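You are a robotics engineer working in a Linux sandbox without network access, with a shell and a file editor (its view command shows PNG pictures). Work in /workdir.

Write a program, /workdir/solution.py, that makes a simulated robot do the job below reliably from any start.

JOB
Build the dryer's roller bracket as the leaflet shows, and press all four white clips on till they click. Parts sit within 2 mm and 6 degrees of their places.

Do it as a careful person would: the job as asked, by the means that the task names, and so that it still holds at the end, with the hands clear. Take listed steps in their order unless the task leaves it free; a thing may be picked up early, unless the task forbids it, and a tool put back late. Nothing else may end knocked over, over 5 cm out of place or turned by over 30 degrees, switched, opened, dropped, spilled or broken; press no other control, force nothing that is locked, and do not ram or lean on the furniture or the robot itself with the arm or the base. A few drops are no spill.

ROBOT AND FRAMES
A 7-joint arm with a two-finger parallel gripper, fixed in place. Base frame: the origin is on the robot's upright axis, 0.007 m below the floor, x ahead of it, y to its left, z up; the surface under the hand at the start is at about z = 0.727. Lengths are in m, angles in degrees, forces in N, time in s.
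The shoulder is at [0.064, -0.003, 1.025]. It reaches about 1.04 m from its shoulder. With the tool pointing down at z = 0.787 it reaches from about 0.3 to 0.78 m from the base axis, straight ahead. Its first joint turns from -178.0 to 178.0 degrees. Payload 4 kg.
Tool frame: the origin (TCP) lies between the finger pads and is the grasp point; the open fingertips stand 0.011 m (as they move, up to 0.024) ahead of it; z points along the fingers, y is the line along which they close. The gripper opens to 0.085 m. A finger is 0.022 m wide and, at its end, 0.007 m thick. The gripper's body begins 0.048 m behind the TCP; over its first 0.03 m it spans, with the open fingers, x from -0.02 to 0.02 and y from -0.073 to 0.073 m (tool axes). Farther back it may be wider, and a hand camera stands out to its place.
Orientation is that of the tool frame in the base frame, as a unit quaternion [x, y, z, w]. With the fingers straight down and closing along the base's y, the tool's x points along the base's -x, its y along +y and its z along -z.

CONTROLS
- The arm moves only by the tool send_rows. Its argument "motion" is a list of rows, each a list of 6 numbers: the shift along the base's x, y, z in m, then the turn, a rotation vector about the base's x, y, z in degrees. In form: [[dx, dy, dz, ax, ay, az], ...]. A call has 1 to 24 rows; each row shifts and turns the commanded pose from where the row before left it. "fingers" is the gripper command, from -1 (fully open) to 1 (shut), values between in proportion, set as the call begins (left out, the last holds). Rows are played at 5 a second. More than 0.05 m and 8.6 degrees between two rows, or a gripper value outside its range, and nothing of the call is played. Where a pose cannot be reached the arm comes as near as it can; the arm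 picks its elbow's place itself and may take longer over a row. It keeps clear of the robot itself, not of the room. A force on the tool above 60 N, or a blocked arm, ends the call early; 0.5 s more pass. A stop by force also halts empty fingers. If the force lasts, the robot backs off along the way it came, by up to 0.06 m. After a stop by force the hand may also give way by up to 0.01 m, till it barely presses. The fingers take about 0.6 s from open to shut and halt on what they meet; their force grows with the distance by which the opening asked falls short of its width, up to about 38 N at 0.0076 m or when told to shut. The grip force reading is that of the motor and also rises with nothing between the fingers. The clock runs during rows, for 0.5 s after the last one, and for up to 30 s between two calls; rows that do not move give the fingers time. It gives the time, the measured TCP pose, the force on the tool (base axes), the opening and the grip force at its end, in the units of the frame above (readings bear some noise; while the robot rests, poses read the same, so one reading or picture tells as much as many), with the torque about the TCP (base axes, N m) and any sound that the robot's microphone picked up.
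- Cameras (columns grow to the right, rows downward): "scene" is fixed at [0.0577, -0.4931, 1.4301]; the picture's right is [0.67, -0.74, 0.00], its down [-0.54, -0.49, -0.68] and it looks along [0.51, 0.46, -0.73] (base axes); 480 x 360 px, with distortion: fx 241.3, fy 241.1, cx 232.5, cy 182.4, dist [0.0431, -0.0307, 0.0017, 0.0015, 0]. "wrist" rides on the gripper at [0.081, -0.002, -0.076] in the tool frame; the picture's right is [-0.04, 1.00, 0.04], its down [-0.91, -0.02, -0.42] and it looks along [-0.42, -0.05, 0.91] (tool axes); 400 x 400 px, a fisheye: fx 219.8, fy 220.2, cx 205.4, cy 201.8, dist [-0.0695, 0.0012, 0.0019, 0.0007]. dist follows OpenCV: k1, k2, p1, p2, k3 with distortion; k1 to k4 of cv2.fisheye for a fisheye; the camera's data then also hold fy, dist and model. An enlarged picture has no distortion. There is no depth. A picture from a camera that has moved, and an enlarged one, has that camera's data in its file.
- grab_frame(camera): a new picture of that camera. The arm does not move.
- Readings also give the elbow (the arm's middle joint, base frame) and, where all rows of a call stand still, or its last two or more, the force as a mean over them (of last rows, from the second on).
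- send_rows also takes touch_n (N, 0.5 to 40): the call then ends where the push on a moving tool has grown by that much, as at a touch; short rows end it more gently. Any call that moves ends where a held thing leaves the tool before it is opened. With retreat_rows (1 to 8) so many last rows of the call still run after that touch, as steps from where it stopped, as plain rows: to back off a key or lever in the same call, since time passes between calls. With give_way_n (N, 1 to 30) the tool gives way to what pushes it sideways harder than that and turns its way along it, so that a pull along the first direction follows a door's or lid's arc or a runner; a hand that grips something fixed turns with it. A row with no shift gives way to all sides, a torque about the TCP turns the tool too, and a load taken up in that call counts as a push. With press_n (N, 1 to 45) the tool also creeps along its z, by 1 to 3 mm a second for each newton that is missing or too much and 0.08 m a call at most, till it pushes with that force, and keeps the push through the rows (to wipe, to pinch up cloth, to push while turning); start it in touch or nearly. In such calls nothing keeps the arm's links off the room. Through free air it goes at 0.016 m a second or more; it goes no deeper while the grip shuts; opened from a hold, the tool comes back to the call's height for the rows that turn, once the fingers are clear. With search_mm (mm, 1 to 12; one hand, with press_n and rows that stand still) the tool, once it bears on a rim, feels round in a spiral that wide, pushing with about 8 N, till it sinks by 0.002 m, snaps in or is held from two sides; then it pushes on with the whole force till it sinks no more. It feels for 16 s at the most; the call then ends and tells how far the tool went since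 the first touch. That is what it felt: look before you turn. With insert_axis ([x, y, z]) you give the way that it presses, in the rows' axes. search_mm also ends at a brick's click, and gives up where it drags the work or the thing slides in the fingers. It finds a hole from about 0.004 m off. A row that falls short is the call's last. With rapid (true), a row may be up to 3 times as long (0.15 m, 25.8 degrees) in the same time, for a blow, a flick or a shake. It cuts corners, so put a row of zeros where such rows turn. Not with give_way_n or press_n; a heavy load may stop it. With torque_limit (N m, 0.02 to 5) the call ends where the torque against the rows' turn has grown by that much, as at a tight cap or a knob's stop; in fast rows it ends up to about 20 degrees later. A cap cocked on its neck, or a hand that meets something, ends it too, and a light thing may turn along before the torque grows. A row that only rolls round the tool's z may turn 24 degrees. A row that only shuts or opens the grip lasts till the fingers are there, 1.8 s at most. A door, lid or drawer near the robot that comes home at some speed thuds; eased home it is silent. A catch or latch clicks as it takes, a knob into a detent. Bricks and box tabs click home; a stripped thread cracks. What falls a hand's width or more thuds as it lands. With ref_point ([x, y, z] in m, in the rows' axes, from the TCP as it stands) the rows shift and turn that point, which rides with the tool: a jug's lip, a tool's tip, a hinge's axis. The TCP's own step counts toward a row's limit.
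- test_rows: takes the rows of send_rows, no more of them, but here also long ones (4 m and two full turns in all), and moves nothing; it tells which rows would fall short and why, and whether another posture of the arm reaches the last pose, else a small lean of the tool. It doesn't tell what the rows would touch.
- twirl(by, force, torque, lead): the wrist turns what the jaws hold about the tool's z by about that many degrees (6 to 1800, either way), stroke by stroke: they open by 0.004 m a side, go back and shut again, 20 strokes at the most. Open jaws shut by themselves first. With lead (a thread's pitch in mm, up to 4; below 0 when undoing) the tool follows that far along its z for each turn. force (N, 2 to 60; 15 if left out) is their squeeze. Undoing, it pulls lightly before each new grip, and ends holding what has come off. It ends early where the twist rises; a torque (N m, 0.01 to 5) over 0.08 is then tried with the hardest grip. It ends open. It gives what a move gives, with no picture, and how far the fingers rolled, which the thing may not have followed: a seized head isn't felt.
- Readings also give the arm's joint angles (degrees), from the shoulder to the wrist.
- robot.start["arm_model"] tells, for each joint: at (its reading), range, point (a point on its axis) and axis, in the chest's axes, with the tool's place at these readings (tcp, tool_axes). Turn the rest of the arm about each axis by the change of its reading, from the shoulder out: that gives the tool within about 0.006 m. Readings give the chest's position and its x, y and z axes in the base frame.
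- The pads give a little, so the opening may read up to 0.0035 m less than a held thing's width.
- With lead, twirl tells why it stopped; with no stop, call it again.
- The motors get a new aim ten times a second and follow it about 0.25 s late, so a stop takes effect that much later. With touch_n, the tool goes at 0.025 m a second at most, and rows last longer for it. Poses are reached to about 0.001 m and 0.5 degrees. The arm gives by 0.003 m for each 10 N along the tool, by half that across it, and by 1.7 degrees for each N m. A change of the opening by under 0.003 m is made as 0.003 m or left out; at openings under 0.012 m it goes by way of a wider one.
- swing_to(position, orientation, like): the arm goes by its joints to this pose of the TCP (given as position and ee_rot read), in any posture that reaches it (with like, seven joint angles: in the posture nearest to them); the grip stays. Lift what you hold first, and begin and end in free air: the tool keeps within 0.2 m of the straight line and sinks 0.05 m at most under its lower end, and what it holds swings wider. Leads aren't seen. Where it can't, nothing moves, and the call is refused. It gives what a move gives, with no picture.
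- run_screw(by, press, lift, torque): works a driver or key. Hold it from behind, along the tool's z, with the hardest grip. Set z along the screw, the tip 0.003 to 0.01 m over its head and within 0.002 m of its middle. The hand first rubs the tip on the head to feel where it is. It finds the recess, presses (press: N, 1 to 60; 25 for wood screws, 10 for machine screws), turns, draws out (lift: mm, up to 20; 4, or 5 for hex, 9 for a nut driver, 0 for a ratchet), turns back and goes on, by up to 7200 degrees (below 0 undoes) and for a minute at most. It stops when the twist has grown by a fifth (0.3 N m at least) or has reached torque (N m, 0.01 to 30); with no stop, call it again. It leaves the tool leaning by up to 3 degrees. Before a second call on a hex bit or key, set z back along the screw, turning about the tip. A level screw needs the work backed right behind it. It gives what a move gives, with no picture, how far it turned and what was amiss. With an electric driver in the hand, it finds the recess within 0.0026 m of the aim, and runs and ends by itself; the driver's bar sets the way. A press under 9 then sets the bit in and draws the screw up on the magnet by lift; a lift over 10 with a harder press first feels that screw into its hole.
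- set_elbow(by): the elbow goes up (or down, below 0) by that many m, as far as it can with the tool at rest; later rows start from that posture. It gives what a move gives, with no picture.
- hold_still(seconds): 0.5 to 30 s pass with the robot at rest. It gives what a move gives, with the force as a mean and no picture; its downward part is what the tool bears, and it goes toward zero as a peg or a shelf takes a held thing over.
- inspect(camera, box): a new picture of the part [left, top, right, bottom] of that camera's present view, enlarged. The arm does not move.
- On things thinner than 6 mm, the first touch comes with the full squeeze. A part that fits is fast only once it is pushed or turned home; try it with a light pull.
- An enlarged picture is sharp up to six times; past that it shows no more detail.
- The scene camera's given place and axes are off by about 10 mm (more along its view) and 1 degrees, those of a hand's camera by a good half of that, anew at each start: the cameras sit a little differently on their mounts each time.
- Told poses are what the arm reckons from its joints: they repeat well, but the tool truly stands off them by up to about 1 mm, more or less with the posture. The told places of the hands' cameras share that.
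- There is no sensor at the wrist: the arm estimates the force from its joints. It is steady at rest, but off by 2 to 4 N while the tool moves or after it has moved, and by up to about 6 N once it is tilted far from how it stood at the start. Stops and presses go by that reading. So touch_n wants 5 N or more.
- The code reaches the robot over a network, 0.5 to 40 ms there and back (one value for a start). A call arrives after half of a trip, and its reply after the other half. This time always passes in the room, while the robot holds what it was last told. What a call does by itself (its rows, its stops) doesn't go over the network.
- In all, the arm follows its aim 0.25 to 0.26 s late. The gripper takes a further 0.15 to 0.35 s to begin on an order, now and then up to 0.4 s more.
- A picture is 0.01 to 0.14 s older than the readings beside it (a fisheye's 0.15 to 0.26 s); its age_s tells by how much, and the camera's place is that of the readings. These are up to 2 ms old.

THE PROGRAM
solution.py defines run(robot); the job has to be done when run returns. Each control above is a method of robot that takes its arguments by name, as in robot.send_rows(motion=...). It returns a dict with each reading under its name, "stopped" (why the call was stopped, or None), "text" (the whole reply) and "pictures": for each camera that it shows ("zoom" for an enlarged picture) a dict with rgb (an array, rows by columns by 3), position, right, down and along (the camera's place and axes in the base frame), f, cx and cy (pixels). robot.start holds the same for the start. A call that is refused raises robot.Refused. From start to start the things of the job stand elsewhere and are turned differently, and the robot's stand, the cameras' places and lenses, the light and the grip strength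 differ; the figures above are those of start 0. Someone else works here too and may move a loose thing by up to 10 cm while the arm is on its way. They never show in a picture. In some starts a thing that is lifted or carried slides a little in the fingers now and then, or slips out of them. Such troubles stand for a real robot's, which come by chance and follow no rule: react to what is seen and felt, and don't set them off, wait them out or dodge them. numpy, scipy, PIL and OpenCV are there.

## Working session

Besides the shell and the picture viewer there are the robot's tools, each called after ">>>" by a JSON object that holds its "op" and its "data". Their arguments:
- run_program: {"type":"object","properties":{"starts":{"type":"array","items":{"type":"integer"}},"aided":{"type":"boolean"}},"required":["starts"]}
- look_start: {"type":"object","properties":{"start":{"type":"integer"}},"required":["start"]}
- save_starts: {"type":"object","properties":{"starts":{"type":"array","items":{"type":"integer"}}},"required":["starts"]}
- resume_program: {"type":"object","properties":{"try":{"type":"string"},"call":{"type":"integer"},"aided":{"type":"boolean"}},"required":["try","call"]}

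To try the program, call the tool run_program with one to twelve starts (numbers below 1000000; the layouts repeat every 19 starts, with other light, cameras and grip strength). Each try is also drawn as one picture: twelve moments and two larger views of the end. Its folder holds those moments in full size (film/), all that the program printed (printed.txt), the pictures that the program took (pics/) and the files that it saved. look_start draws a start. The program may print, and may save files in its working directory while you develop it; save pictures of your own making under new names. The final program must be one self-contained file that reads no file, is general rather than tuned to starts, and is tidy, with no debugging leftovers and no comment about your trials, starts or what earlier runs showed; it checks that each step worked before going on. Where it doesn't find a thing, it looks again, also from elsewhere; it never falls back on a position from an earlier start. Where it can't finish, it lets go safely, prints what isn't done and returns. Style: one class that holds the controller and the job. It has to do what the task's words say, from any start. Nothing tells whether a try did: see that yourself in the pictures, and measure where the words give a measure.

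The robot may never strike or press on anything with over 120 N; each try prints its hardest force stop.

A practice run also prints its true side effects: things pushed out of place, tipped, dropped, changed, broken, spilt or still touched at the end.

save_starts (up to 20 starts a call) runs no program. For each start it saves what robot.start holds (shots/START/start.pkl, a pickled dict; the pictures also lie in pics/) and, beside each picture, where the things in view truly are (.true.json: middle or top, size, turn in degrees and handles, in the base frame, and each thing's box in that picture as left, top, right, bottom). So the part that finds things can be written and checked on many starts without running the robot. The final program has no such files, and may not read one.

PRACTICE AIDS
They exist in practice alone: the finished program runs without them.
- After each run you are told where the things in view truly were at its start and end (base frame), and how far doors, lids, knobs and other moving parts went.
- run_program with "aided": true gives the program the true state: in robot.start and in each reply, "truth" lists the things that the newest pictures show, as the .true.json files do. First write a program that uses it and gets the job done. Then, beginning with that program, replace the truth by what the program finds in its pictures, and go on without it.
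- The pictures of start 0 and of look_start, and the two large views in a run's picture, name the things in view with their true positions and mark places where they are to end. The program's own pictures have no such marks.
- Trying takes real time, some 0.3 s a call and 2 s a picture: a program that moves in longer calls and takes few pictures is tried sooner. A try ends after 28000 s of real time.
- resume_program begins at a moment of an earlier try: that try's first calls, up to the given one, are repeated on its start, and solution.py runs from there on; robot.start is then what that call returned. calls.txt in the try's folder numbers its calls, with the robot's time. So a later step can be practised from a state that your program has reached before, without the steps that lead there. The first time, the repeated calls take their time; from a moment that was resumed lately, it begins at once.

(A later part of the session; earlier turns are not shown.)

```bash
cd /workdir && cat src/c_geom.py src/d_shapes.py
```

```text
# ---------------------------------------------------------------- geometry

def pose_at(point=(0, 0, 0), yaw=0.0, turn=(0, 0, 0)):
    """A pose at a point: yawed about z, then turned by a rotation vector."""
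    pose = np.eye(4)
    pose[:3, :3] = (Rotation.from_rotvec(np.array(turn, float), degrees=True)
                    * Rotation.from_euler("z", yaw, degrees=True)).as_matrix()
    pose[:3, 3] = point
    return pose


def hand_pose(point, yaw, lean=0.0, offset=(0, 0, 0)):
    """The tool pose that has `point` at `offset` in the tool's frame.

    The camera is on the side that `yaw` points to; the fingers lean toward that side.
    """
    return (pose_at(point, yaw) @ pose_at(turn=(180, 0, 0)) @ pose_at(turn=(0, lean, 0))
            @ pose_at(-np.asarray(offset, float)))


def shifted(pose, shift):
    return pose_at(shift) @ pose


def carry(pose, points):
    """Points of the pose's frame, in the frame that the pose is given in."""
    return np.asarray(points, float) @ pose[:3, :3].T + pose[:3, 3]


def local(pose, points):
    """Points in the pose's own frame."""
    return (np.asarray(points, float) - pose[:3, 3]) @ pose[:3, :3]


def turn_between(start, end):
    return Rotation.from_matrix(end[:3, :3] @ start[:3, :3].T).as_rotvec(degrees=True)


def heading(vector):
    return float(np.degrees(np.arctan2(vector[1], vector[0])))


def direction(yaw):
    return np.array([np.cos(np.radians(yaw)), np.sin(np.radians(yaw)), 0.0])


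def tilt_of(pose):
    return float(np.degrees(np.arccos(np.clip(pose[2, 2], -1, 1))))


def wrap(angle, period=360.0):
    return (angle + period / 2) % period - period / 2


def norm(vectors):
    return np.linalg.norm(vectors, axis=-1)


def unit(vectors):
    return vectors / np.maximum(norm(vectors), 1e-9)[..., None]


def apart(first, second):
    """The level distance between two poses."""
    return float(norm(first[:2, 3] - second[:2, 3]))


# ---------------------------------------------------------------- pictures

def make_view(picture, mount):
    """A picture with its camera; `mount` corrects the camera's told pose."""
    told = pose_at(np.asarray(picture["position"]) * 1000)
    axes = np.column_stack([picture["right"], picture["down"], picture["along"]])
    told[:3, :3] = Rotation.from_matrix(axes).as_matrix()
    fisheye = np.asarray(picture["dist"]) if picture.get("model") == "fisheye" else None
    return SimpleNamespace(
        rgb=np.asarray(picture["rgb"], np.uint8), told=told, pose=told @ mount, fisheye=fisheye,
        focal=np.array([picture["f"], picture.get("fy", picture["f"])]),
        centre=np.array([picture["cx"], picture["cy"]]), screens=[])


def project(view, points):
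    seen = local(view.pose, points)
    flat = seen[..., :2] / np.maximum(seen[..., 2:], 1e-3)
    if view.fisheye is not None:
        angle = np.arctan(norm(flat))
        bent = angle * np.polyval(np.r_[view.fisheye[::-1], 1], angle ** 2)
        flat = unit(flat) * bent[..., None]
    return flat * view.focal + view.centre


def sample(image, pixels):
    pixels = np.clip(pixels, -1e4, 1e4).astype(np.float32)
    return cv2.remap(image, pixels[..., 0], pixels[..., 1], cv2.INTER_LINEAR,
                     borderMode=cv2.BORDER_REPLICATE)


def in_picture(view, pixels, margin=1):
    size = np.array(view.rgb.shape[1::-1])
    return np.all((pixels >= margin) & (pixels <= size - 1 - margin), axis=-1)


def make_plan(view, pose, half, pitch):
    """The picture laid on the xy plane of a pose, with `pitch` mm to a pixel."""
    steps = np.arange(-int(half / pitch), int(half / pitch) + 1) * pitch
    xs, ys = np.meshgrid(steps, steps)
    points = carry(pose, np.dstack([xs, ys, np.zeros_like(xs)]))
    pixels = project(view, points)
    shrink = pitch * view.focal[0] / abs(pose[2, 3] - view.pose[2, 3])
    smooth = cv2.GaussianBlur(view.rgb.astype(np.float32), (0, 0), max(0.4 * shrink, 0.4))
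    return SimpleNamespace(rgb=sample(smooth, pixels), valid=in_picture(view, pixels),
                           points=points, pitch=pitch, eye=view.pose[:3, 3])


def mosaic(views, middle, half, pitch):
    """Joins views into one from far above, true at the height of its middle."""
    total, weights = 0, 1e-30
    for view in views:
        plan = make_plan(view, pose_at(middle), half, pitch)
        weight = (plan.valid * np.exp(-(norm((plan.points - plan.eye)[..., :2]) / 50) ** 2))[..., None]
        total, weights = total + weight * plan.rgb, weights + weight
    rgb, height = (total / weights)[::-1].astype(np.uint8), 1e4
    return SimpleNamespace(rgb=rgb, pose=pose_at(middle + height * UP, turn=(180, 0, 0)), fisheye=None,
                           focal=np.full(2, height / pitch), centre=np.full(2, len(rgb) // 2), screens=[])


def excess(rgb, more, less):
    """How far one colour channel exceeds another, from -1 to 1."""
    return (rgb[..., more] - rgb[..., less]) / (rgb[..., more] + rgb[..., less] + 20)


def is_blue(rgb):
    return excess(rgb, 2, 0) > 0.07


def redness(rgb):
    return excess(rgb, 0, 1) - 0.35 * np.maximum(excess(rgb, 1, 2), 0)


def blobs(plan, mask):
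    """The patches of a mask, holes filled, each with the rectangle around it."""
    labels, count = ndimage.label(ndimage.binary_fill_holes(mask & plan.valid))
    found = []
    for index, window in enumerate(ndimage.find_objects(labels), 1):
        points = plan.points[window][labels[window] == index]
        middle, size, yaw = cv2.minAreaRect(points[:, :2].astype(np.float32))
        found.append(SimpleNamespace(
            pose=pose_at((*middle, points[0, 2]), yaw + 90 * (size[1] > size[0])),
            length=max(size) + plan.pitch, width=min(size) + plan.pitch,
            area=len(points) * plan.pitch ** 2))
    return found


# ---------------------------------------------------------------- edge models

def make_shape(scale, rims=(), walls=(), lines=(), tubes=(), blocks=()):
    """The edges of a thing, and the solids that hide some of them.

    rims: level circles (x, y, radius, z); walls: cylinders (start, end, radius); lines: pairs
    of points; tubes: upright solids (x, y, bore, radius, z0, z1); blocks: corner pairs.
    """
    points, tangents = [np.zeros((0, 3))], [np.zeros((0, 3))]
    for x, y, radius, z in rims:
        angles = np.linspace(0, 2 * np.pi, int(16 + 2.5 * radius), endpoint=False)
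        spokes = np.column_stack([np.cos(angles), np.sin(angles), 0 * angles])
        points.append(spokes * radius + (x, y, z))
        tangents.append(np.cross(UP, spokes) * radius * angles[1])
    for start, end in np.array(lines, float):
        count = int(2 * np.sqrt(norm(end - start))) + 1
        points.append(start + np.outer((np.arange(count) + 0.5) / count, end - start))
        tangents.append(np.tile((end - start) / count, (count, 1)))
    return SimpleNamespace(points=np.vstack(points) * scale, tangents=np.vstack(tangents),
                           walls=[[np.multiply(item, scale) for item in wall] for wall in walls],
                           tubes=np.array(tubes) * scale, blocks=np.array(blocks) * scale)


def hidden(shape, points, eye):
    """Which points the shape's solids hide from the eye, all in the shape's frame."""
    skin = 0.15
    rays = eye - points + 1e-9
    x, y, bore, radius, bottom, top = shape.tubes.reshape(-1, 6).T[..., None]
    enter, leave = np.clip(np.sort((np.array([bottom + skin, top - skin]) - points[:, 2]) / rays[:, 2], axis=0), 0, 1)
    start, way = points[:, :2] - np.dstack([x, y]), rays[:, :2]
    closest = np.clip(-np.sum(start * way, axis=-1) / np.sum(way * way, axis=-1), enter, leave)
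    radii = [norm(start + way * at[..., None]) for at in (closest, enter, leave)]
    hit = np.any((leave > enter) & (radii[0] < radius - skin) & (np.maximum(*radii[1:]) > bore + skin), axis=0)
    for low, high in shape.blocks:
        span = np.sort([(low + skin - points) / rays, (high - skin - points) / rays], axis=0)
        hit |= np.maximum(span[0].max(axis=1), 0) < np.minimum(span[1].min(axis=1), 1)
    return hit


def outline(view, shape, pose):
    """Points and tangents, in the shape's frame, of the edges that a view shows."""
    eye = local(pose, view.pose[:3, 3])
    points, tangents = [shape.points], [shape.tangents]
    for start, end, radius in shape.walls:
        axis = unit(end - start)
        sideways = np.cross(axis, eye - start)
        if norm(sideways) > radius + 0.2 * abs((eye - start) @ axis):
            share = radius / norm(sideways)
            line = np.linspace(start, end, int(np.sqrt(norm(end - start)) * 3) + 2)[1:-1]
            for side in (-1, 1):
                spoke = share * np.cross(unit(sideways), axis) + side * np.sqrt(1 - share ** 2) * unit(sideways)
                points.append(line + radius * spoke)
                tangents.append(np.tile((end - start) / len(line), (len(line), 1)))
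    points, tangents = np.vstack(points), np.vstack(tangents)
    placed = carry(pose, points)
    shown = ~hidden(shape, points, eye) & in_picture(view, project(view, placed), 3)
    for screen, where in view.screens:
        shown &= ~hidden(screen, local(where, placed), local(where, view.pose[:3, 3]))
    return points[shown], tangents[shown]


def contrast(rgb):
    """Colours in a space where a step means about the same in light and in shade."""
    red, green, blue = np.moveaxis(np.log(rgb.astype(np.float32) + 40) * 100, -1, 0)
    return np.dstack([(red + green + blue) / 3, red - green, (red + green) / 2 - blue])


def find_edges(view, image, pose, points, tangents, reach):
    """For each model point, the nearest clear edge across it within `reach` mm."""
    placed = carry(pose, points)
    pixels = project(view, placed)
    along = unit(project(view, carry(pose, points + 0.1 * tangents)) - pixels)
    across = along[:, ::-1] * (1, -1)
    per_mm = view.focal[0] / local(view.pose, placed)[:, 2]
    span = max(reach * np.median(per_mm), 2.5)
    steps = np.arange(-int(2 * span) - 2, int(2 * span) + 3) / 2
    ruler = pixels[:, None] + across[:, None] * steps[:, None]
    profile = np.mean([sample(image, ruler + along[:, None] * side) for side in (-3, -1, 1, 3)], axis=0)
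    slope = norm(profile[:, 2:] - profile[:, :-2])
    before, here, after = slope[:, :-2], slope[:, 1:-1], slope[:, 2:]
    clear = here ** 2 / (here ** 2 + EDGE_STEP ** 2) * ((here >= before) & (here > after))
    merit = clear * here ** 0.3 * np.exp(-(steps[2:-2] / span) ** 2)
    best = np.arange(len(points)), merit.argmax(axis=1)
    bend = np.minimum((before - 2 * here + after)[best], -1e-6)
    offset = steps[2:-2][best[1]] + np.clip((before - after)[best] / bend / 4, -0.25, 0.25)
    pixels = pixels + across * offset[:, None]
    row = pixels[:, None] + along[:, None] * np.array([[-1], [0], [1]])
    steep, flat = (np.sum((sample(image, row + way[:, None]) - sample(image, row - way[:, None])) ** 2, axis=(1, 2))
                   for way in (across, along))
    aligned = np.clip(1.4 * (steep - flat) / (steep + flat + 1e-6), 0, 1)
    return SimpleNamespace(view=view, points=points, across=across, per_mm=per_mm, span=span,
                           pixels=pixels, weight=clear[best] * aligned)


def edge_errors(edges, pose, scale=1.0):
    """How many pixels the model's edges lie from the found ones."""
    shown = project(edges.view, carry(pose, edges.points * scale))
    return np.sum((shown - edges.pixels) * edges.across, axis=1)


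def fit_shape(views, shape, pose, doubt, reaches=(2.0, 1.2, 0.7, 0.5)):
    """Moves a shape onto the edges in some views.

    `doubt` tells how far the pose may be off along and about its own axes. The result's
    score is the share of the shape's outline that was found in place; `weakest` is that
    share among the edges of the direction that fared worst.
    """
    images = [cv2.GaussianBlur(contrast(view.rgb), (0, 0), 0.9) for view in views]
    doubt, state, found = np.asarray(doubt, float), np.zeros(6), []

    def placed(values):
        return pose @ pose_at(values[:3] * doubt[:3], turn=values[3:] * doubt[3:])

    def errors(values):
        where = placed(values)
        return np.concatenate([edge_errors(edges, where) for edges in found])

    for reach in reaches:
        outlines = [outline(view, shape, placed(state)) for view in views]
        found = [find_edges(view, image, placed(state), *seen, reach)
                 for view, image, seen in zip(views, images, outlines) if len(seen[0]) > 8]
        if not found:
            return SimpleNamespace(pose=pose, score=0.0, weakest=0.0, edges=[])
        weight = np.concatenate([edges.weight for edges in found])
        slack = np.concatenate([np.full(len(edges.points), edges.span / 3) for edges in found])
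        now = errors(state)
        slopes = np.column_stack([(errors(state + step) - now) / 0.01 for step in np.eye(6) * 0.01])
        change = np.zeros(6)
        for _ in range(4):
            trust = slopes.T * (0.2 * weight / (1 + ((now + slopes @ change) / slack) ** 2) ** 2)
            change = -np.linalg.solve(trust @ slopes + np.eye(6), trust @ now + state)
        state = state + change
    near = np.concatenate([np.maximum(0.3 * edges.per_mm, 1.2) for edges in found])
    hits, across = weight * np.exp(-(errors(state) / near) ** 4), np.vstack([edges.across for edges in found])
    weakest = min(np.average(hits, weights=(across @ direction(yaw)[:2]) ** 4 + 1e-9) for yaw in range(0, 180, 15))
    return SimpleNamespace(pose=placed(state), score=float(hits.mean()), weakest=float(weakest), edges=found)


def score_of(fit):
    return fit.score


def edge_field(plan):
    """Each pixel's edge as a vector at twice its angle, of length 0 to 1."""
    image = cv2.GaussianBlur(contrast(plan.rgb), (0, 0), 0.8)
    down, right = np.gradient(image, axis=(0, 1))
    field = np.dstack([np.sum(right ** 2 - down ** 2, axis=2), np.sum(2 * right * down, axis=2)])
    field /= (ndimage.maximum_filter(norm(field), 3) + (1.5 * EDGE_STEP) ** 2)[..., None]
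    return (field * ndimage.binary_erosion(plan.valid, iterations=2)[..., None]).astype(np.float32)


def match_edges(field, points, tangents):
    """How well edges at `points` (pixels from the middle) match at each place of a field."""
    cells = np.round(points[:, :2]).astype(int)
    half = np.abs(cells).max(axis=0)
    angle = 2 * np.arctan2(tangents[:, 0], -tangents[:, 1])
    stamp = np.zeros((2 * half[1] + 1, 2 * half[0] + 1, 2), np.float32)
    shares = norm(tangents) / norm(tangents).sum()
    np.add.at(stamp, tuple((cells + half).T[::-1]), (np.array([np.cos(angle), np.sin(angle)]) * shares).T)
    return sum(cv2.filter2D(field[..., k], -1, stamp[..., k], borderType=cv2.BORDER_CONSTANT) for k in (0, 1))


def search_shape(view, shape, poses, radius, pitch):
    """Slides each pose level by up to `radius` to its best match; the best come first."""
    middle = carry(poses[0], shape.points).mean(axis=0)
    size = norm(carry(poses[0], shape.points) - middle).max()
    plan = make_plan(view, pose_at(middle), radius + 1.3 * size, pitch)
    field = edge_field(plan)
    allowed = norm(plan.points - middle) <= radius

    def laid(points):
        rays = points - plan.eye
        return plan.eye + rays * (middle[2] - plan.eye[2]) / rays[:, 2:]

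    found = []
    for pose in poses:
        points, tangents = outline(view, shape, pose)
        if len(points) > 8:
            flat = laid(carry(pose, points))
            scores = match_edges(field, (flat - middle) / pitch,
                                 laid(carry(pose, points + 0.1 * tangents)) - flat) * allowed
            best = np.unravel_index(scores.argmax(), scores.shape)
            found.append(SimpleNamespace(pose=shifted(pose, plan.points[best] - middle),
                                         score=float(scores[best])))
    return sorted(found, key=lambda match: -match.score)



def triangulate(views, shape, poses, anchor):
    """Slides a shape onto each view by itself, then puts its `anchor` where the sight lines meet."""
    fits = [fit_shape([view], shape, pose, (2, 2, 0.1, 0, 0, 0), (0.8, 0.5, 0.4)) for view, pose in zip(views, poses)]
    points = [carry(fit.pose, anchor) for fit in fits]
    rays = [unit(point - view.pose[:3, 3]) for view, point in zip(views, points)]
    across = [np.eye(3) - 0.999 * np.outer(ray, ray) for ray in rays]
    meeting = np.linalg.solve(sum(across), sum(matrix @ point for matrix, point in zip(across, points)))
    return SimpleNamespace(pose=shifted(fits[0].pose, meeting - points[0]), score=min(fit.score for fit in fits),
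                           miss=float(2 * norm(across[0] @ (meeting - points[0]))))

# ---------------------------------------------------------------- the kit

def rectangle(half_length, near, far, z):
    corners = [(-half_length, near, z), (half_length, near, z), (half_length, far, z), (-half_length, far, z)]
    return [(corners[k - 1], corners[k]) for k in range(4)]


def upright(x, y, radius, bottom, top):
    return (x, y, bottom), (x, y, top), radius


def stepped_post(x, y, foot, shoulder, radius=5.95, tip=4.15):
    top = shoulder + TIP_LENGTH
    return dict(rims=[(x, y, radius, foot), (x, y, radius, shoulder), (x, y, tip, shoulder), (x, y, tip - 1, top)],
                walls=[upright(x, y, radius, foot, shoulder), upright(x, y, tip, shoulder, top - 1.8)],
                tubes=[(x, y, -1, radius, 0, shoulder), (x, y, -1, tip, 0, top - 1)])


def clip_drawing():
    """A hub in a triangle of rods, with a knob at each corner."""
    knobs = [14.1 * direction(90 + 120 * k) + 3 * UP for k in range(3)]
    rods = [np.linspace(knobs[k - 1], knobs[k], 9)[1:-1] for k in range(3)]
    return dict(rims=[(x, y, 2.8, z) for x, y, _ in knobs for z in (0, 6)]
                + [(0, 0, 8.4, 0.4), (0, 0, 8.4, 5.6), (0, 0, 4.3, 5.3)],
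                walls=[(rod[0], rod[-1], 2.2) for rod in rods] + [upright(x, y, 2.8, 0, 6) for x, y, _ in knobs],
                tubes=[(0, 0, 4.3, 8.4, 0.7, 5.3)] + [(x, y, -1, 2.8, 0, 6) for x, y, _ in knobs]
                + [(x, y, -1, 2.2, 1.4, 4.6) for x, y, _ in np.vstack(rods)])


def joined(*pieces):
    return {key: [item for piece in pieces for item in piece.get(key, ())]
            for key in ("rims", "walls", "lines", "tubes", "blocks")}


@cache
def make_kit(scale):
    """The edge models of the bracket and its parts, each standing on z = 0."""
    posts = {name: stepped_post(**vars(post)) for name, post in POSTS.items()}
    drawings = dict(
        posts,
        bracket=joined(
            *(post for name, post in posts.items() if name != "stud"),
            dict(rims=[(x, y, 3.9, 22) for x in (-149, 149) for y in (-36, 33)],
                 lines=rectangle(164.85, -54.8, 54.8, 16.9) + rectangle(157.8, -44.7, 43.2, 20.6)
                 + [((-157.8, 43.2, 35), (157.8, 43.2, 35))],
                 blocks=[((-158, 43.2, 0), (158, 45.5, 35))])),
        arm=joined(
            stepped_post(0, 0, 3.5, 26.8),
            dict(rims=[(-72, 0, 6.5, 3.5), (42, 0, 4, 3.5)],
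                 lines=list(np.array(rectangle(70, -14, 14, 3.5)) - (17, 0, 0)),
                 blocks=[((-87, -14, 0), (53, 14, 3.5))])),
        bushing=dict(rims=[(0, 0, 10.45, 11.7), (0, 0, 7.1, 12), (0, 0, 10.45, 0.3)],
                     walls=[upright(0, 0, 10.45, 0, 12)], tubes=[(0, 0, 6.3, 10.45, 0.3, 11.7)]),
        washer=dict(rims=[(0, 0, 13.5, 2), (0, 0, 6.4, 1.9), (0, 0, 13.5, 0.3)],
                    tubes=[(0, 0, 6.4, 13.6, 0.2, 2.1)]),
        roller=dict(rims=[(0, 0, 28.9, 20.5), (0, 0, 20.9, 22), (0, 0, 11, 22), (0, 0, 6.3, 21.3), (0, 0, 28.9, 1.4)],
                    walls=[upright(0, 0, 28.9, 1.4, 20.5)], tubes=[(0, 0, 6.3, 28.9, 1.4, 20.5)]),
        pulley=dict(rims=[(0, 0, 24.5, 19.7), (0, 0, 6.3, 19.5), (0, 0, 24.65, 1.3)],
                    walls=[upright(0, 0, 21.3, 2, 18)], tubes=[(0, 0, 6.3, 21.3, 0, 19), (0, 0, 7, 24.5, 18, 19.7)]),
        clip=clip_drawing())
    return {kind: make_shape(scale, **drawing) for kind, drawing in drawings.items()}



def make_part(kind, pose, score):
    """A loose part; a stray one has left the place where it was laid out."""
    return SimpleNamespace(kind=kind, pose=pose, score=score, stray=False, upside_down=False)


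def on_edge(part):
    return part.kind in ("clip", "washer") and tilt_of(part.pose) > 55


def freedom(kind, across, along, tilt):
    """The doubt about a part's pose; a round part's turn about its axis is left alone."""
    return across, across, along, tilt, tilt, 6 * bool(PARTS[kind].period)


@cache
def stances(kind, scale, tipped):
    """The ways in which a part may lie on the plane z = 0."""
    size = PARTS[kind]
    if not tipped:
        return [pose_at(yaw=yaw) for yaw in range(0, size.period or 1, 2 if kind == "arm" else 10)]
    if kind == "arm":
        turns = [(way, tilt, 0) for tilt in (-110, -45, 45, 110) for way in range(0, 360, 3)]
    elif kind == "clip":
        turns = [(way, tilt, yaw) for tilt in (25, 45, 65, 90) for way in range(0, 360, 30 if tilt < 60 else 15)
                 for yaw in range(0, 120, 30 if tilt < 60 else 120)]
    else:
        turns = [(way, tilt, 0) for tilt in (15, 30, 45, 65, 90) for way in range(0, 360, 45 if tilt < 40 else 12)]
    poses = [pose_at(yaw=way) @ pose_at(yaw=yaw, turn=(tilt, 0, 0)) for way, tilt, yaw in turns]
    points = make_kit(scale)[kind].points
    return [shifted(pose, -np.r_[pose[:2, 2] * size.height / 2 * scale, (points @ pose[2, :3]).min()])
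            for pose in poses]


def posts_of(step):
    """The posts that pass through a step's part."""
    return ("stop pin", "pivot") if step.kind == "arm" else (step.post,)


def top_of(step):
    return POSTS[posts_of(step)[-1]].shoulder + TIP_LENGTH


def entry_of(step):
    """The height from which on a post guides the step's part."""
    return top_of(step) - TIP_LENGTH * (step.kind != "clip")


def finger_corners(hand, opening):
    return carry(hand, [(x, y, fingertip(opening)) for x in (-FINGER_HALF_WIDTH, FINGER_HALF_WIDTH)
                        for y in (-opening / 2 - 7, opening / 2 + 7)])


def fingertip(opening):
    return float(np.interp(opening, *FINGERTIPS))


def hand_boxes(width, gap):
    """Corner pairs of the room that the hand takes while it closes by `gap` a side onto a width."""
    tip, inner, outer = fingertip(width), width / 2, width / 2 + gap
    half = np.array([[(-11, inner, -99), (11, outer + 8, tip)], [(-11, inner, -99), (11, outer + 15, tip - 18)],
                     [(-20, inner, -99), (20, outer + 32, tip - 38)], [(-38, -1, -250), (38, 73, -48)]])
    return np.vstack([half, np.sort(half * (1, -1, 1), axis=1)])
```

```bash
cd /workdir && cat src/e_detect.py src/f_ctrl.py
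```

```text
# ---------------------------------------------------------------- finding things

def depth_in(mat, points):
    """How far inside the mat's rim some points lie."""
    return np.min((mat.length / 2, mat.width / 2) - np.abs(local(mat.pose, points)[..., :2]), axis=-1)


def red_patches(plan, within):
    """The reddest patches in a part of a plan that are about as large as a washer."""
    red = redness(plan.rgb) * (within & plan.valid)
    level = max(0.6 * ndimage.gaussian_filter(red, 2.5 / plan.pitch).max(), 0.04)
    return [blob for blob in blobs(plan, red > level) if 16 < blob.width <= blob.length < 42]


def washer_edges(view, point, scale):
    """The edges, at scale 1, of the washer nearest a point; None if there is none."""
    plan = make_plan(view, pose_at(point), 60, 0.5)
    reds = red_patches(plan, True)
    if not reds:
        return None
    red = min(reds, key=lambda blob: norm(blob.pose[:3, 3] - point))
    guess = plan.eye + (red.pose[:3, 3] - plan.eye) * 27.4 * scale / red.width - UP
    fit = fit_shape([view], make_kit(scale)["washer"], pose_at(guess), (5, 5, 8, 0, 0, 0))
    if fit.score < 0.6:
        return None
    fit.edges[0].points = fit.edges[0].points / scale
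    return fit.edges[0]



def fit_part(views, kind, shape, pose):
    """Fits a part that lies in any way near a pose."""
    fits = [fit_shape(views, shape, pose, freedom(kind, 3, 4, 5))]
    if kind == "arm" and fits[0].score < SURE:
        fits += [fit_shape(views, shape, pose @ pose_at(rise * UP, turn=(roll, 0, 0)), freedom(kind, 6, 15, 10),
                           (6, 4, 3, 2, 1.2, 0.7, 0.5)) for rise in (0, 12) for roll in (0, -18, 18)]
    return max(fits, key=score_of)


def ring(radius, z, count=24):
    return np.array([radius * direction(yaw) + z * UP for yaw in np.arange(count) * 360 / count])


def colour_at(view, points):
    return np.median(sample(view.rgb, project(view, points)[None])[0], axis=0)


def rim_colours(view, shape, pose):
    """The colours just inside and just outside a shape's silhouette, all the way round."""
    hull = cv2.convexHull(project(view, carry(pose, shape.points)).astype(np.float32))[:, 0]
    hull = np.vstack([hull, hull[:1]])
    lengths = np.r_[0, np.cumsum(norm(np.diff(hull, axis=0)))]
    rim = np.column_stack([np.interp(np.linspace(0, lengths[-1], 32), lengths, axis) for axis in hull.T])
    middle = rim.mean(axis=0)
    return sample(view.rgb, middle + np.multiply.outer((0.86, 1.2), rim - middle)).astype(float)


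def has_colour(view, kind, shape, pose, scale):
    """Whether a part of this kind, lying so, would have the colours that the view shows."""
    size = PARTS[kind]
    height = (3.5 if kind == "arm" else size.height) * np.clip(0.5 + unit(local(pose, view.pose[:3, 3]))[2], 0, 1)
    face, inner = (colour_at(view, carry(pose, ring(radius, height) * scale)) for radius in (size.face, 15))
    warmth = excess(face, 0, 2)
    glare = face[0] > 248 and tilt_of(pose) < 20
    dark_rim = face.sum() < 0.65 * inner.sum() or (tilt_of(pose) > 60 and face.max() < 120)
    if kind == "bushing":
        inside, outside = excess(rim_colours(view, shape, pose), 0, 2)
        return warmth > 0.12 - 0.04 * glare and redness(face) < 0.28 and np.percentile(inside - outside, 30) > 0.05
    return dict(washer=redness(face) > 0.1 or (glare and warmth > 0.1), clip=-0.12 < warmth < 0.2, roller=dark_rim,
                arm=warmth > 0.03 or glare, pulley=(warmth > 0.03 or glare) and not dark_rim)[kind]


def likely_places(view, kind, shape, height):
    """Scores and points of the places where a view may show a level part's top at this height."""
    plan = make_plan(view, pose_at((*view.pose[:2, 3], height)), 170, 0.8)
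    field = edge_field(plan)
    points, tangents = outline(view, shape, pose_at(plan.points[plan.valid].mean(axis=0) - 1000 * UP))
    scores = np.max([match_edges(field, carry(pose, points) / plan.pitch, carry(pose, tangents))
                     for pose in stances(kind, 1, False)], axis=0)
    if kind == "bushing":
        warmth = ndimage.median_filter(excess(plan.rgb, 0, 2) * (redness(plan.rgb) < 0.22), 3).clip(0.1)
        glow = ndimage.gaussian_filter(ndimage.white_tophat(warmth, 31) * plan.valid, 6)
        scores = np.maximum(scores * (glow > 0.02), (8 * glow).clip(0, 0.5) + glow)
    peaks = (scores == ndimage.maximum_filter(scores, 25)) & (scores > 0.33)
    return list(zip(scores[peaks], plan.points[peaks]))


def lumps(view, radius, height):
    """The places where a view shows anything of about this size, the plainest first."""
    plan = make_plan(view, pose_at((*view.pose[:2, 3], height)), 170, radius / 8)
    image = contrast(plan.rgb)
    xx, xy, yy = (20 * ndimage.gaussian_filter(image - image.mean(axis=(0, 1)), (4.5, 4.5, 0), order=(k, 2 - k, 0))
                  for k in range(3))
    strength = np.sum(xx * yy - xy ** 2, axis=2) * plan.valid
    peaks = (strength == ndimage.maximum_filter(strength, 13)) & (strength > 6)
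    return list(plan.points[peaks][np.argsort(-strength[peaks])[:14]])

# ---------------------------------------------------------------- the job

class BracketBuilder:
    """Drives the arm and builds the bracket."""

    def __init__(self, robot):
        self.robot = robot
        self.reading = self.hand = None
        self.clicks = 0  # how often a clip was heard to snap
        self.note(robot.start)
        self.aim = self.hand  # the commanded pose
        self.mount = np.eye(4)
        self.lens = make_view(robot.start["pictures"]["wrist"], self.mount)
        self.camera = np.linalg.inv(self.hand) @ self.lens.told
        model = robot.start["arm_model"]
        joints = np.array(model["point"]) * 1000
        self.shoulder = np.array(robot.start["chest position"]) * 1000 + (*joints[0, :2], joints[1, 2])
        self.arm_length = norm(joints[3] - joints[1]) + norm(joints[5] - joints[3])
        self.hand_length = norm(np.array(model["tcp"]) * 1000 - joints[5])
        self.scale = 1.0
        self.kit = make_kit(self.scale)
        self.mat = SimpleNamespace(pose=pose_at(MAT_HEIGHT_GUESS * UP), length=0.0, width=0.0)
        self.bracket = None
        self.fixtures = np.zeros((0, 3))  # points on the pegs and rails
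        self.loose = []  # the parts that lie about
        self.misses = []  # the parts, as they were last seen, that could not be taken
        self.held = None  # the part in the hand: its kind, the grip, and where it was last felt
        self.done = []  # the steps whose parts were seen seated

    # ------------------------------------------------------------ moving

    def note(self, reply):
        self.reading = reply
        self.clicks += any(word in str(reply.get("heard")) for word in ("snap", "click"))
        self.hand = pose_at(np.array(reply["position"]) * 1000)
        self.hand[:3, :3] = Rotation.from_quat(reply["ee_rot"]).as_matrix()
        return reply

    @property
    def opening(self):
        return self.reading["opening"] * 1000

    @property
    def level(self):
        return self.mat.pose[2, 3]

    def holding(self):
        """Whether the fingers still bear on the part that they took."""
        return self.held is not None and -4.5 < self.opening - PARTS[self.held.kind].width * self.scale < 3

    def bearing(self, point):
        return heading(point - self.shoulder)

    def slack(self, hand):
        """How much farther the arm could stretch at this pose."""
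        return self.arm_length - norm(carry(hand, -self.hand_length * UP) - self.shoulder)

    def within_reach(self, hand):
        """The pose, drawn toward the robot if the arm would have to stretch for it."""
        return shifted(hand, min(self.slack(hand) - 20, 0) * direction(self.bearing(hand[:3, 3])))

    def send(self, rows, opening=None, **options):
        """Plays rows of shifts and turns; tells whether they ran to their end."""
        if opening is not None:
            options["fingers"] = float(np.clip(1 - 2 * opening / FULL_OPENING, -1, 1))
        rows = np.array(rows, float)
        for row in rows:
            self.aim = pose_at(self.aim[:3, 3] + row[:3], turn=row[3:]) @ shifted(self.aim, -self.aim[:3, 3])
        for first in range(0, len(rows), 24):
            motion = rows[first:first + 24] / (1000, 1000, 1000, 1, 1, 1)
            holding = self.holding()
            self.note(self.robot.send_rows(motion=motion.tolist(), **options))
            if holding:
                self.held.hand = self.hand
            if self.reading["stopped"]:
                self.aim = self.hand
                return False
        return True

    def trim_aim(self):
        """Corrects the record of the commanded pose by a reading in free air, which scatters round it."""
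        error = (self.hand - self.aim)[:3, 3]
        share = 0.3 if norm(error) < 1.5 else 1.0
        self.aim = (pose_at(self.aim[:3, 3] + share * error, turn=share * turn_between(self.aim, self.hand))
                    @ shifted(self.aim, -self.aim[:3, 3]))

    def rows_between(self, start, goal, pace):
        """Rows along a straight line that never wind the wrist through its stop."""
        ends = []
        for pose in (start, goal):
            bearing = self.bearing(pose[:3, 3])
            ends.append(bearing + wrap(heading(pose[:3, 1]) + 90 - bearing))
        roll = ends[1] - ends[0]
        lean = turn_between(start, pose_at(yaw=-roll) @ goal)
        shift = goal[:3, 3] - start[:3, 3]
        count = int(max(norm(shift) / pace, (abs(roll) + norm(lean)) / 8.4)) + 1
        turns = [pose_at(yaw=roll * share) @ pose_at(turn=lean * share) for share in np.linspace(0, 1, count + 1)]
        return [np.r_[shift / count, turn_between(a, b)] for a, b in zip(turns, turns[1:])]

    def move(self, *goals, pace=35.0, rest=1, **options):
        rows = [row for start, goal in zip((self.aim,) + goals, goals)
                for row in self.rows_between(start, goal, pace)]
        return self.send(rows + [STILL] * rest, **options)

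    def raised(self, hand):
        """The pose lifted, if need be, till the fingers pass over everything on the mat."""
        lowest = carry(hand, [(side, 0, 24) for side in (-FINGER_HALF_WIDTH, FINGER_HALF_WIDTH)])[:, 2].min()
        return shifted(hand, max(self.level + TRAVEL_HEIGHT - lowest, 0) * UP)

    def travel(self, goal, **options):
        """Goes up, across and down to a pose, and comes to rest there."""
        for _ in range(3):
            if abs(self.reading["joint angles"][2]) > MOST_ELBOW_DRIFT and not self.holding():
                self.stand_clear()
                self.swing(self.aim)
            stops = [self.raised(pose) for pose in (self.aim, goal)
                     if self.raised(pose)[2, 3] > pose[2, 3] + 3 and apart(self.aim, goal) > 5]
            if self.move(*stops, goal, rest=5, **options):
                self.trim_aim()
                if norm((goal - self.hand)[:3, 3]) < 2:
                    return
            elif "left the tool" not in self.reading["text"]:
                raise RuntimeError("the arm is blocked: " + self.reading["stopped"])

    def withdraw(self):
        """Rises straight up to where the hand passes over everything."""
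        for _ in range(2):
            if (self.raised(self.aim) - self.aim)[2, 3] > 1:
                self.move(self.raised(self.aim), pace=20)

    def stand_clear(self):
        self.withdraw()
        self.move(self.within_reach(shifted(self.aim, max(self.level + 220 - self.aim[2, 3], 0) * UP)))

    def swing(self, goal):
        """Goes to a pose in free air with the elbow up and the wrist unwound."""
        bearing = self.bearing(goal[:3, 3])
        like = [bearing, 30, 0, 80, 0, 60, wrap(heading(goal[:3, 1]) + 90 - bearing)]
        try:
            self.robot.swing_to(position=(goal[:3, 3] / 1000).tolist(), like=like,
                                orientation=Rotation.from_matrix(goal[:3, :3]).as_quat().tolist())
        except self.robot.Refused:
            self.move(goal)
        self.send([STILL] * 3)
        self.aim = self.hand

    # ------------------------------------------------------------ looking

    def above(self, point, distance, yaw, lean):
        """The tool pose that has the camera straight above a point."""
        return hand_pose(point + distance * UP, yaw, lean, (self.camera @ self.mount)[:3, 3])

    def wide_view(self):
        return make_view(self.robot.grab_frame(camera="wrist")["pictures"]["wrist"], self.mount)

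    def close_view(self, point, radius):
        """An enlarged picture of what lies within `radius` of a point."""
        self.lens.pose = self.hand @ self.camera @ self.mount
        size = np.array(self.lens.rgb.shape[1::-1])
        half = int(np.clip(self.lens.focal[0] * np.arctan2(radius, norm(point - self.lens.pose[:3, 3])), 33, 150))
        left, top = np.clip(project(self.lens, point) - half, 0, size - 2 * half).astype(int).tolist()
        reply = self.robot.inspect(camera="wrist", box=[left, top, left + 2 * half, top + 2 * half])
        view = make_view(reply["pictures"]["zoom"], self.mount)
        view.screens.append((make_shape(1, blocks=hand_boxes(self.opening, 0)[[0, 1, 4, 5]]), self.hand))
        return view

    def overview(self, bearing):
        """A wide picture of the table from high up, and its plan."""
        spot = np.r_[self.shoulder[:2], self.level] + 560 * direction(bearing)
        self.swing(self.above(spot, 440, bearing, 18))
        view = self.wide_view()
        return view, make_plan(view, pose_at(spot), 640, 2.0)

    def find_mat(self):
        """Finds the blue mat; returns the places of the red patches on it."""
        self.move(shifted(self.hand, max(self.level + 330 - self.hand[2, 3], 0) * UP), opening=FULL_OPENING)
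        bearings = [0, -55, 55, 100, 25, -25, -100]
        for _ in range(10):
            if not bearings:
                break
            bearing = bearings.pop(0)
            view, plan = self.overview(bearing)
            for mat in sorted(blobs(plan, ndimage.binary_opening(is_blue(plan.rgb), iterations=2)),
                              key=lambda blob: -blob.area)[:3]:
                washers = [red.pose[:3, 3] for red in red_patches(plan, depth_in(mat, plan.points) > 6)]
                if mat.area < 50000 or not washers:
                    continue
                if abs(self.bearing(mat.pose[:3, 3]) - bearing) < 9:
                    self.mat = mat
                    return washers
                bearings.insert(0, self.bearing(mat.pose[:3, 3]))
                break
        raise RuntimeError("the mat with the parts was not found")

    def calibrate(self, washer):
        """Finds the camera's mount, the mat's height and the kit's scale from views of a washer."""
        bearing = self.bearing(washer)
        start = np.r_[np.zeros(6), washer + PARTS["washer"].peg * UP, 0.97]
        doubt = np.array([8, 8, 10, 0.8, 0.8, 0.8, 50, 50, 12, 0.04])
        state, sightings = start, []

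        def errors(values):
            parts = [(values - start) / doubt]
            for edges in sightings:
                edges.view.pose = edges.view.told @ pose_at(values[:3], turn=values[3:6])
                parts.append(edges.weight * edge_errors(edges, pose_at(values[6:9]), values[9]) / edges.per_mm)
            return np.concatenate(parts)

        for roll, lean, offset in CALIBRATION_VIEWS:
            goal = hand_pose(state[6:9], bearing + roll, lean, offset)
            if roll:
                self.swing(goal)
            else:
                self.move(goal, rest=5)
            edges = washer_edges(self.close_view(state[6:9], 24 if len(sightings) > 3 else 42), state[6:9], state[9])
            if edges is not None:
                sightings.append(edges)
                state = least_squares(errors, state, x_scale=doubt, loss="soft_l1", f_scale=0.3).x
                self.mount = pose_at(state[:3], turn=state[3:6])
            elif not sightings:
                return False
        self.trace("calibration", state, len(sightings), np.std(errors(state)[10:]))  # DEBUG
        if len(sightings) < len(CALIBRATION_VIEWS) - 1 or np.std(errors(state)[10:]) > 0.6:
            self.mount = np.eye(4)
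            return False
        self.scale = float(state[9])
        self.kit = make_kit(self.scale)
        self.mat.pose[2, 3] = state[8] - PARTS["washer"].peg * self.scale
        return True
```

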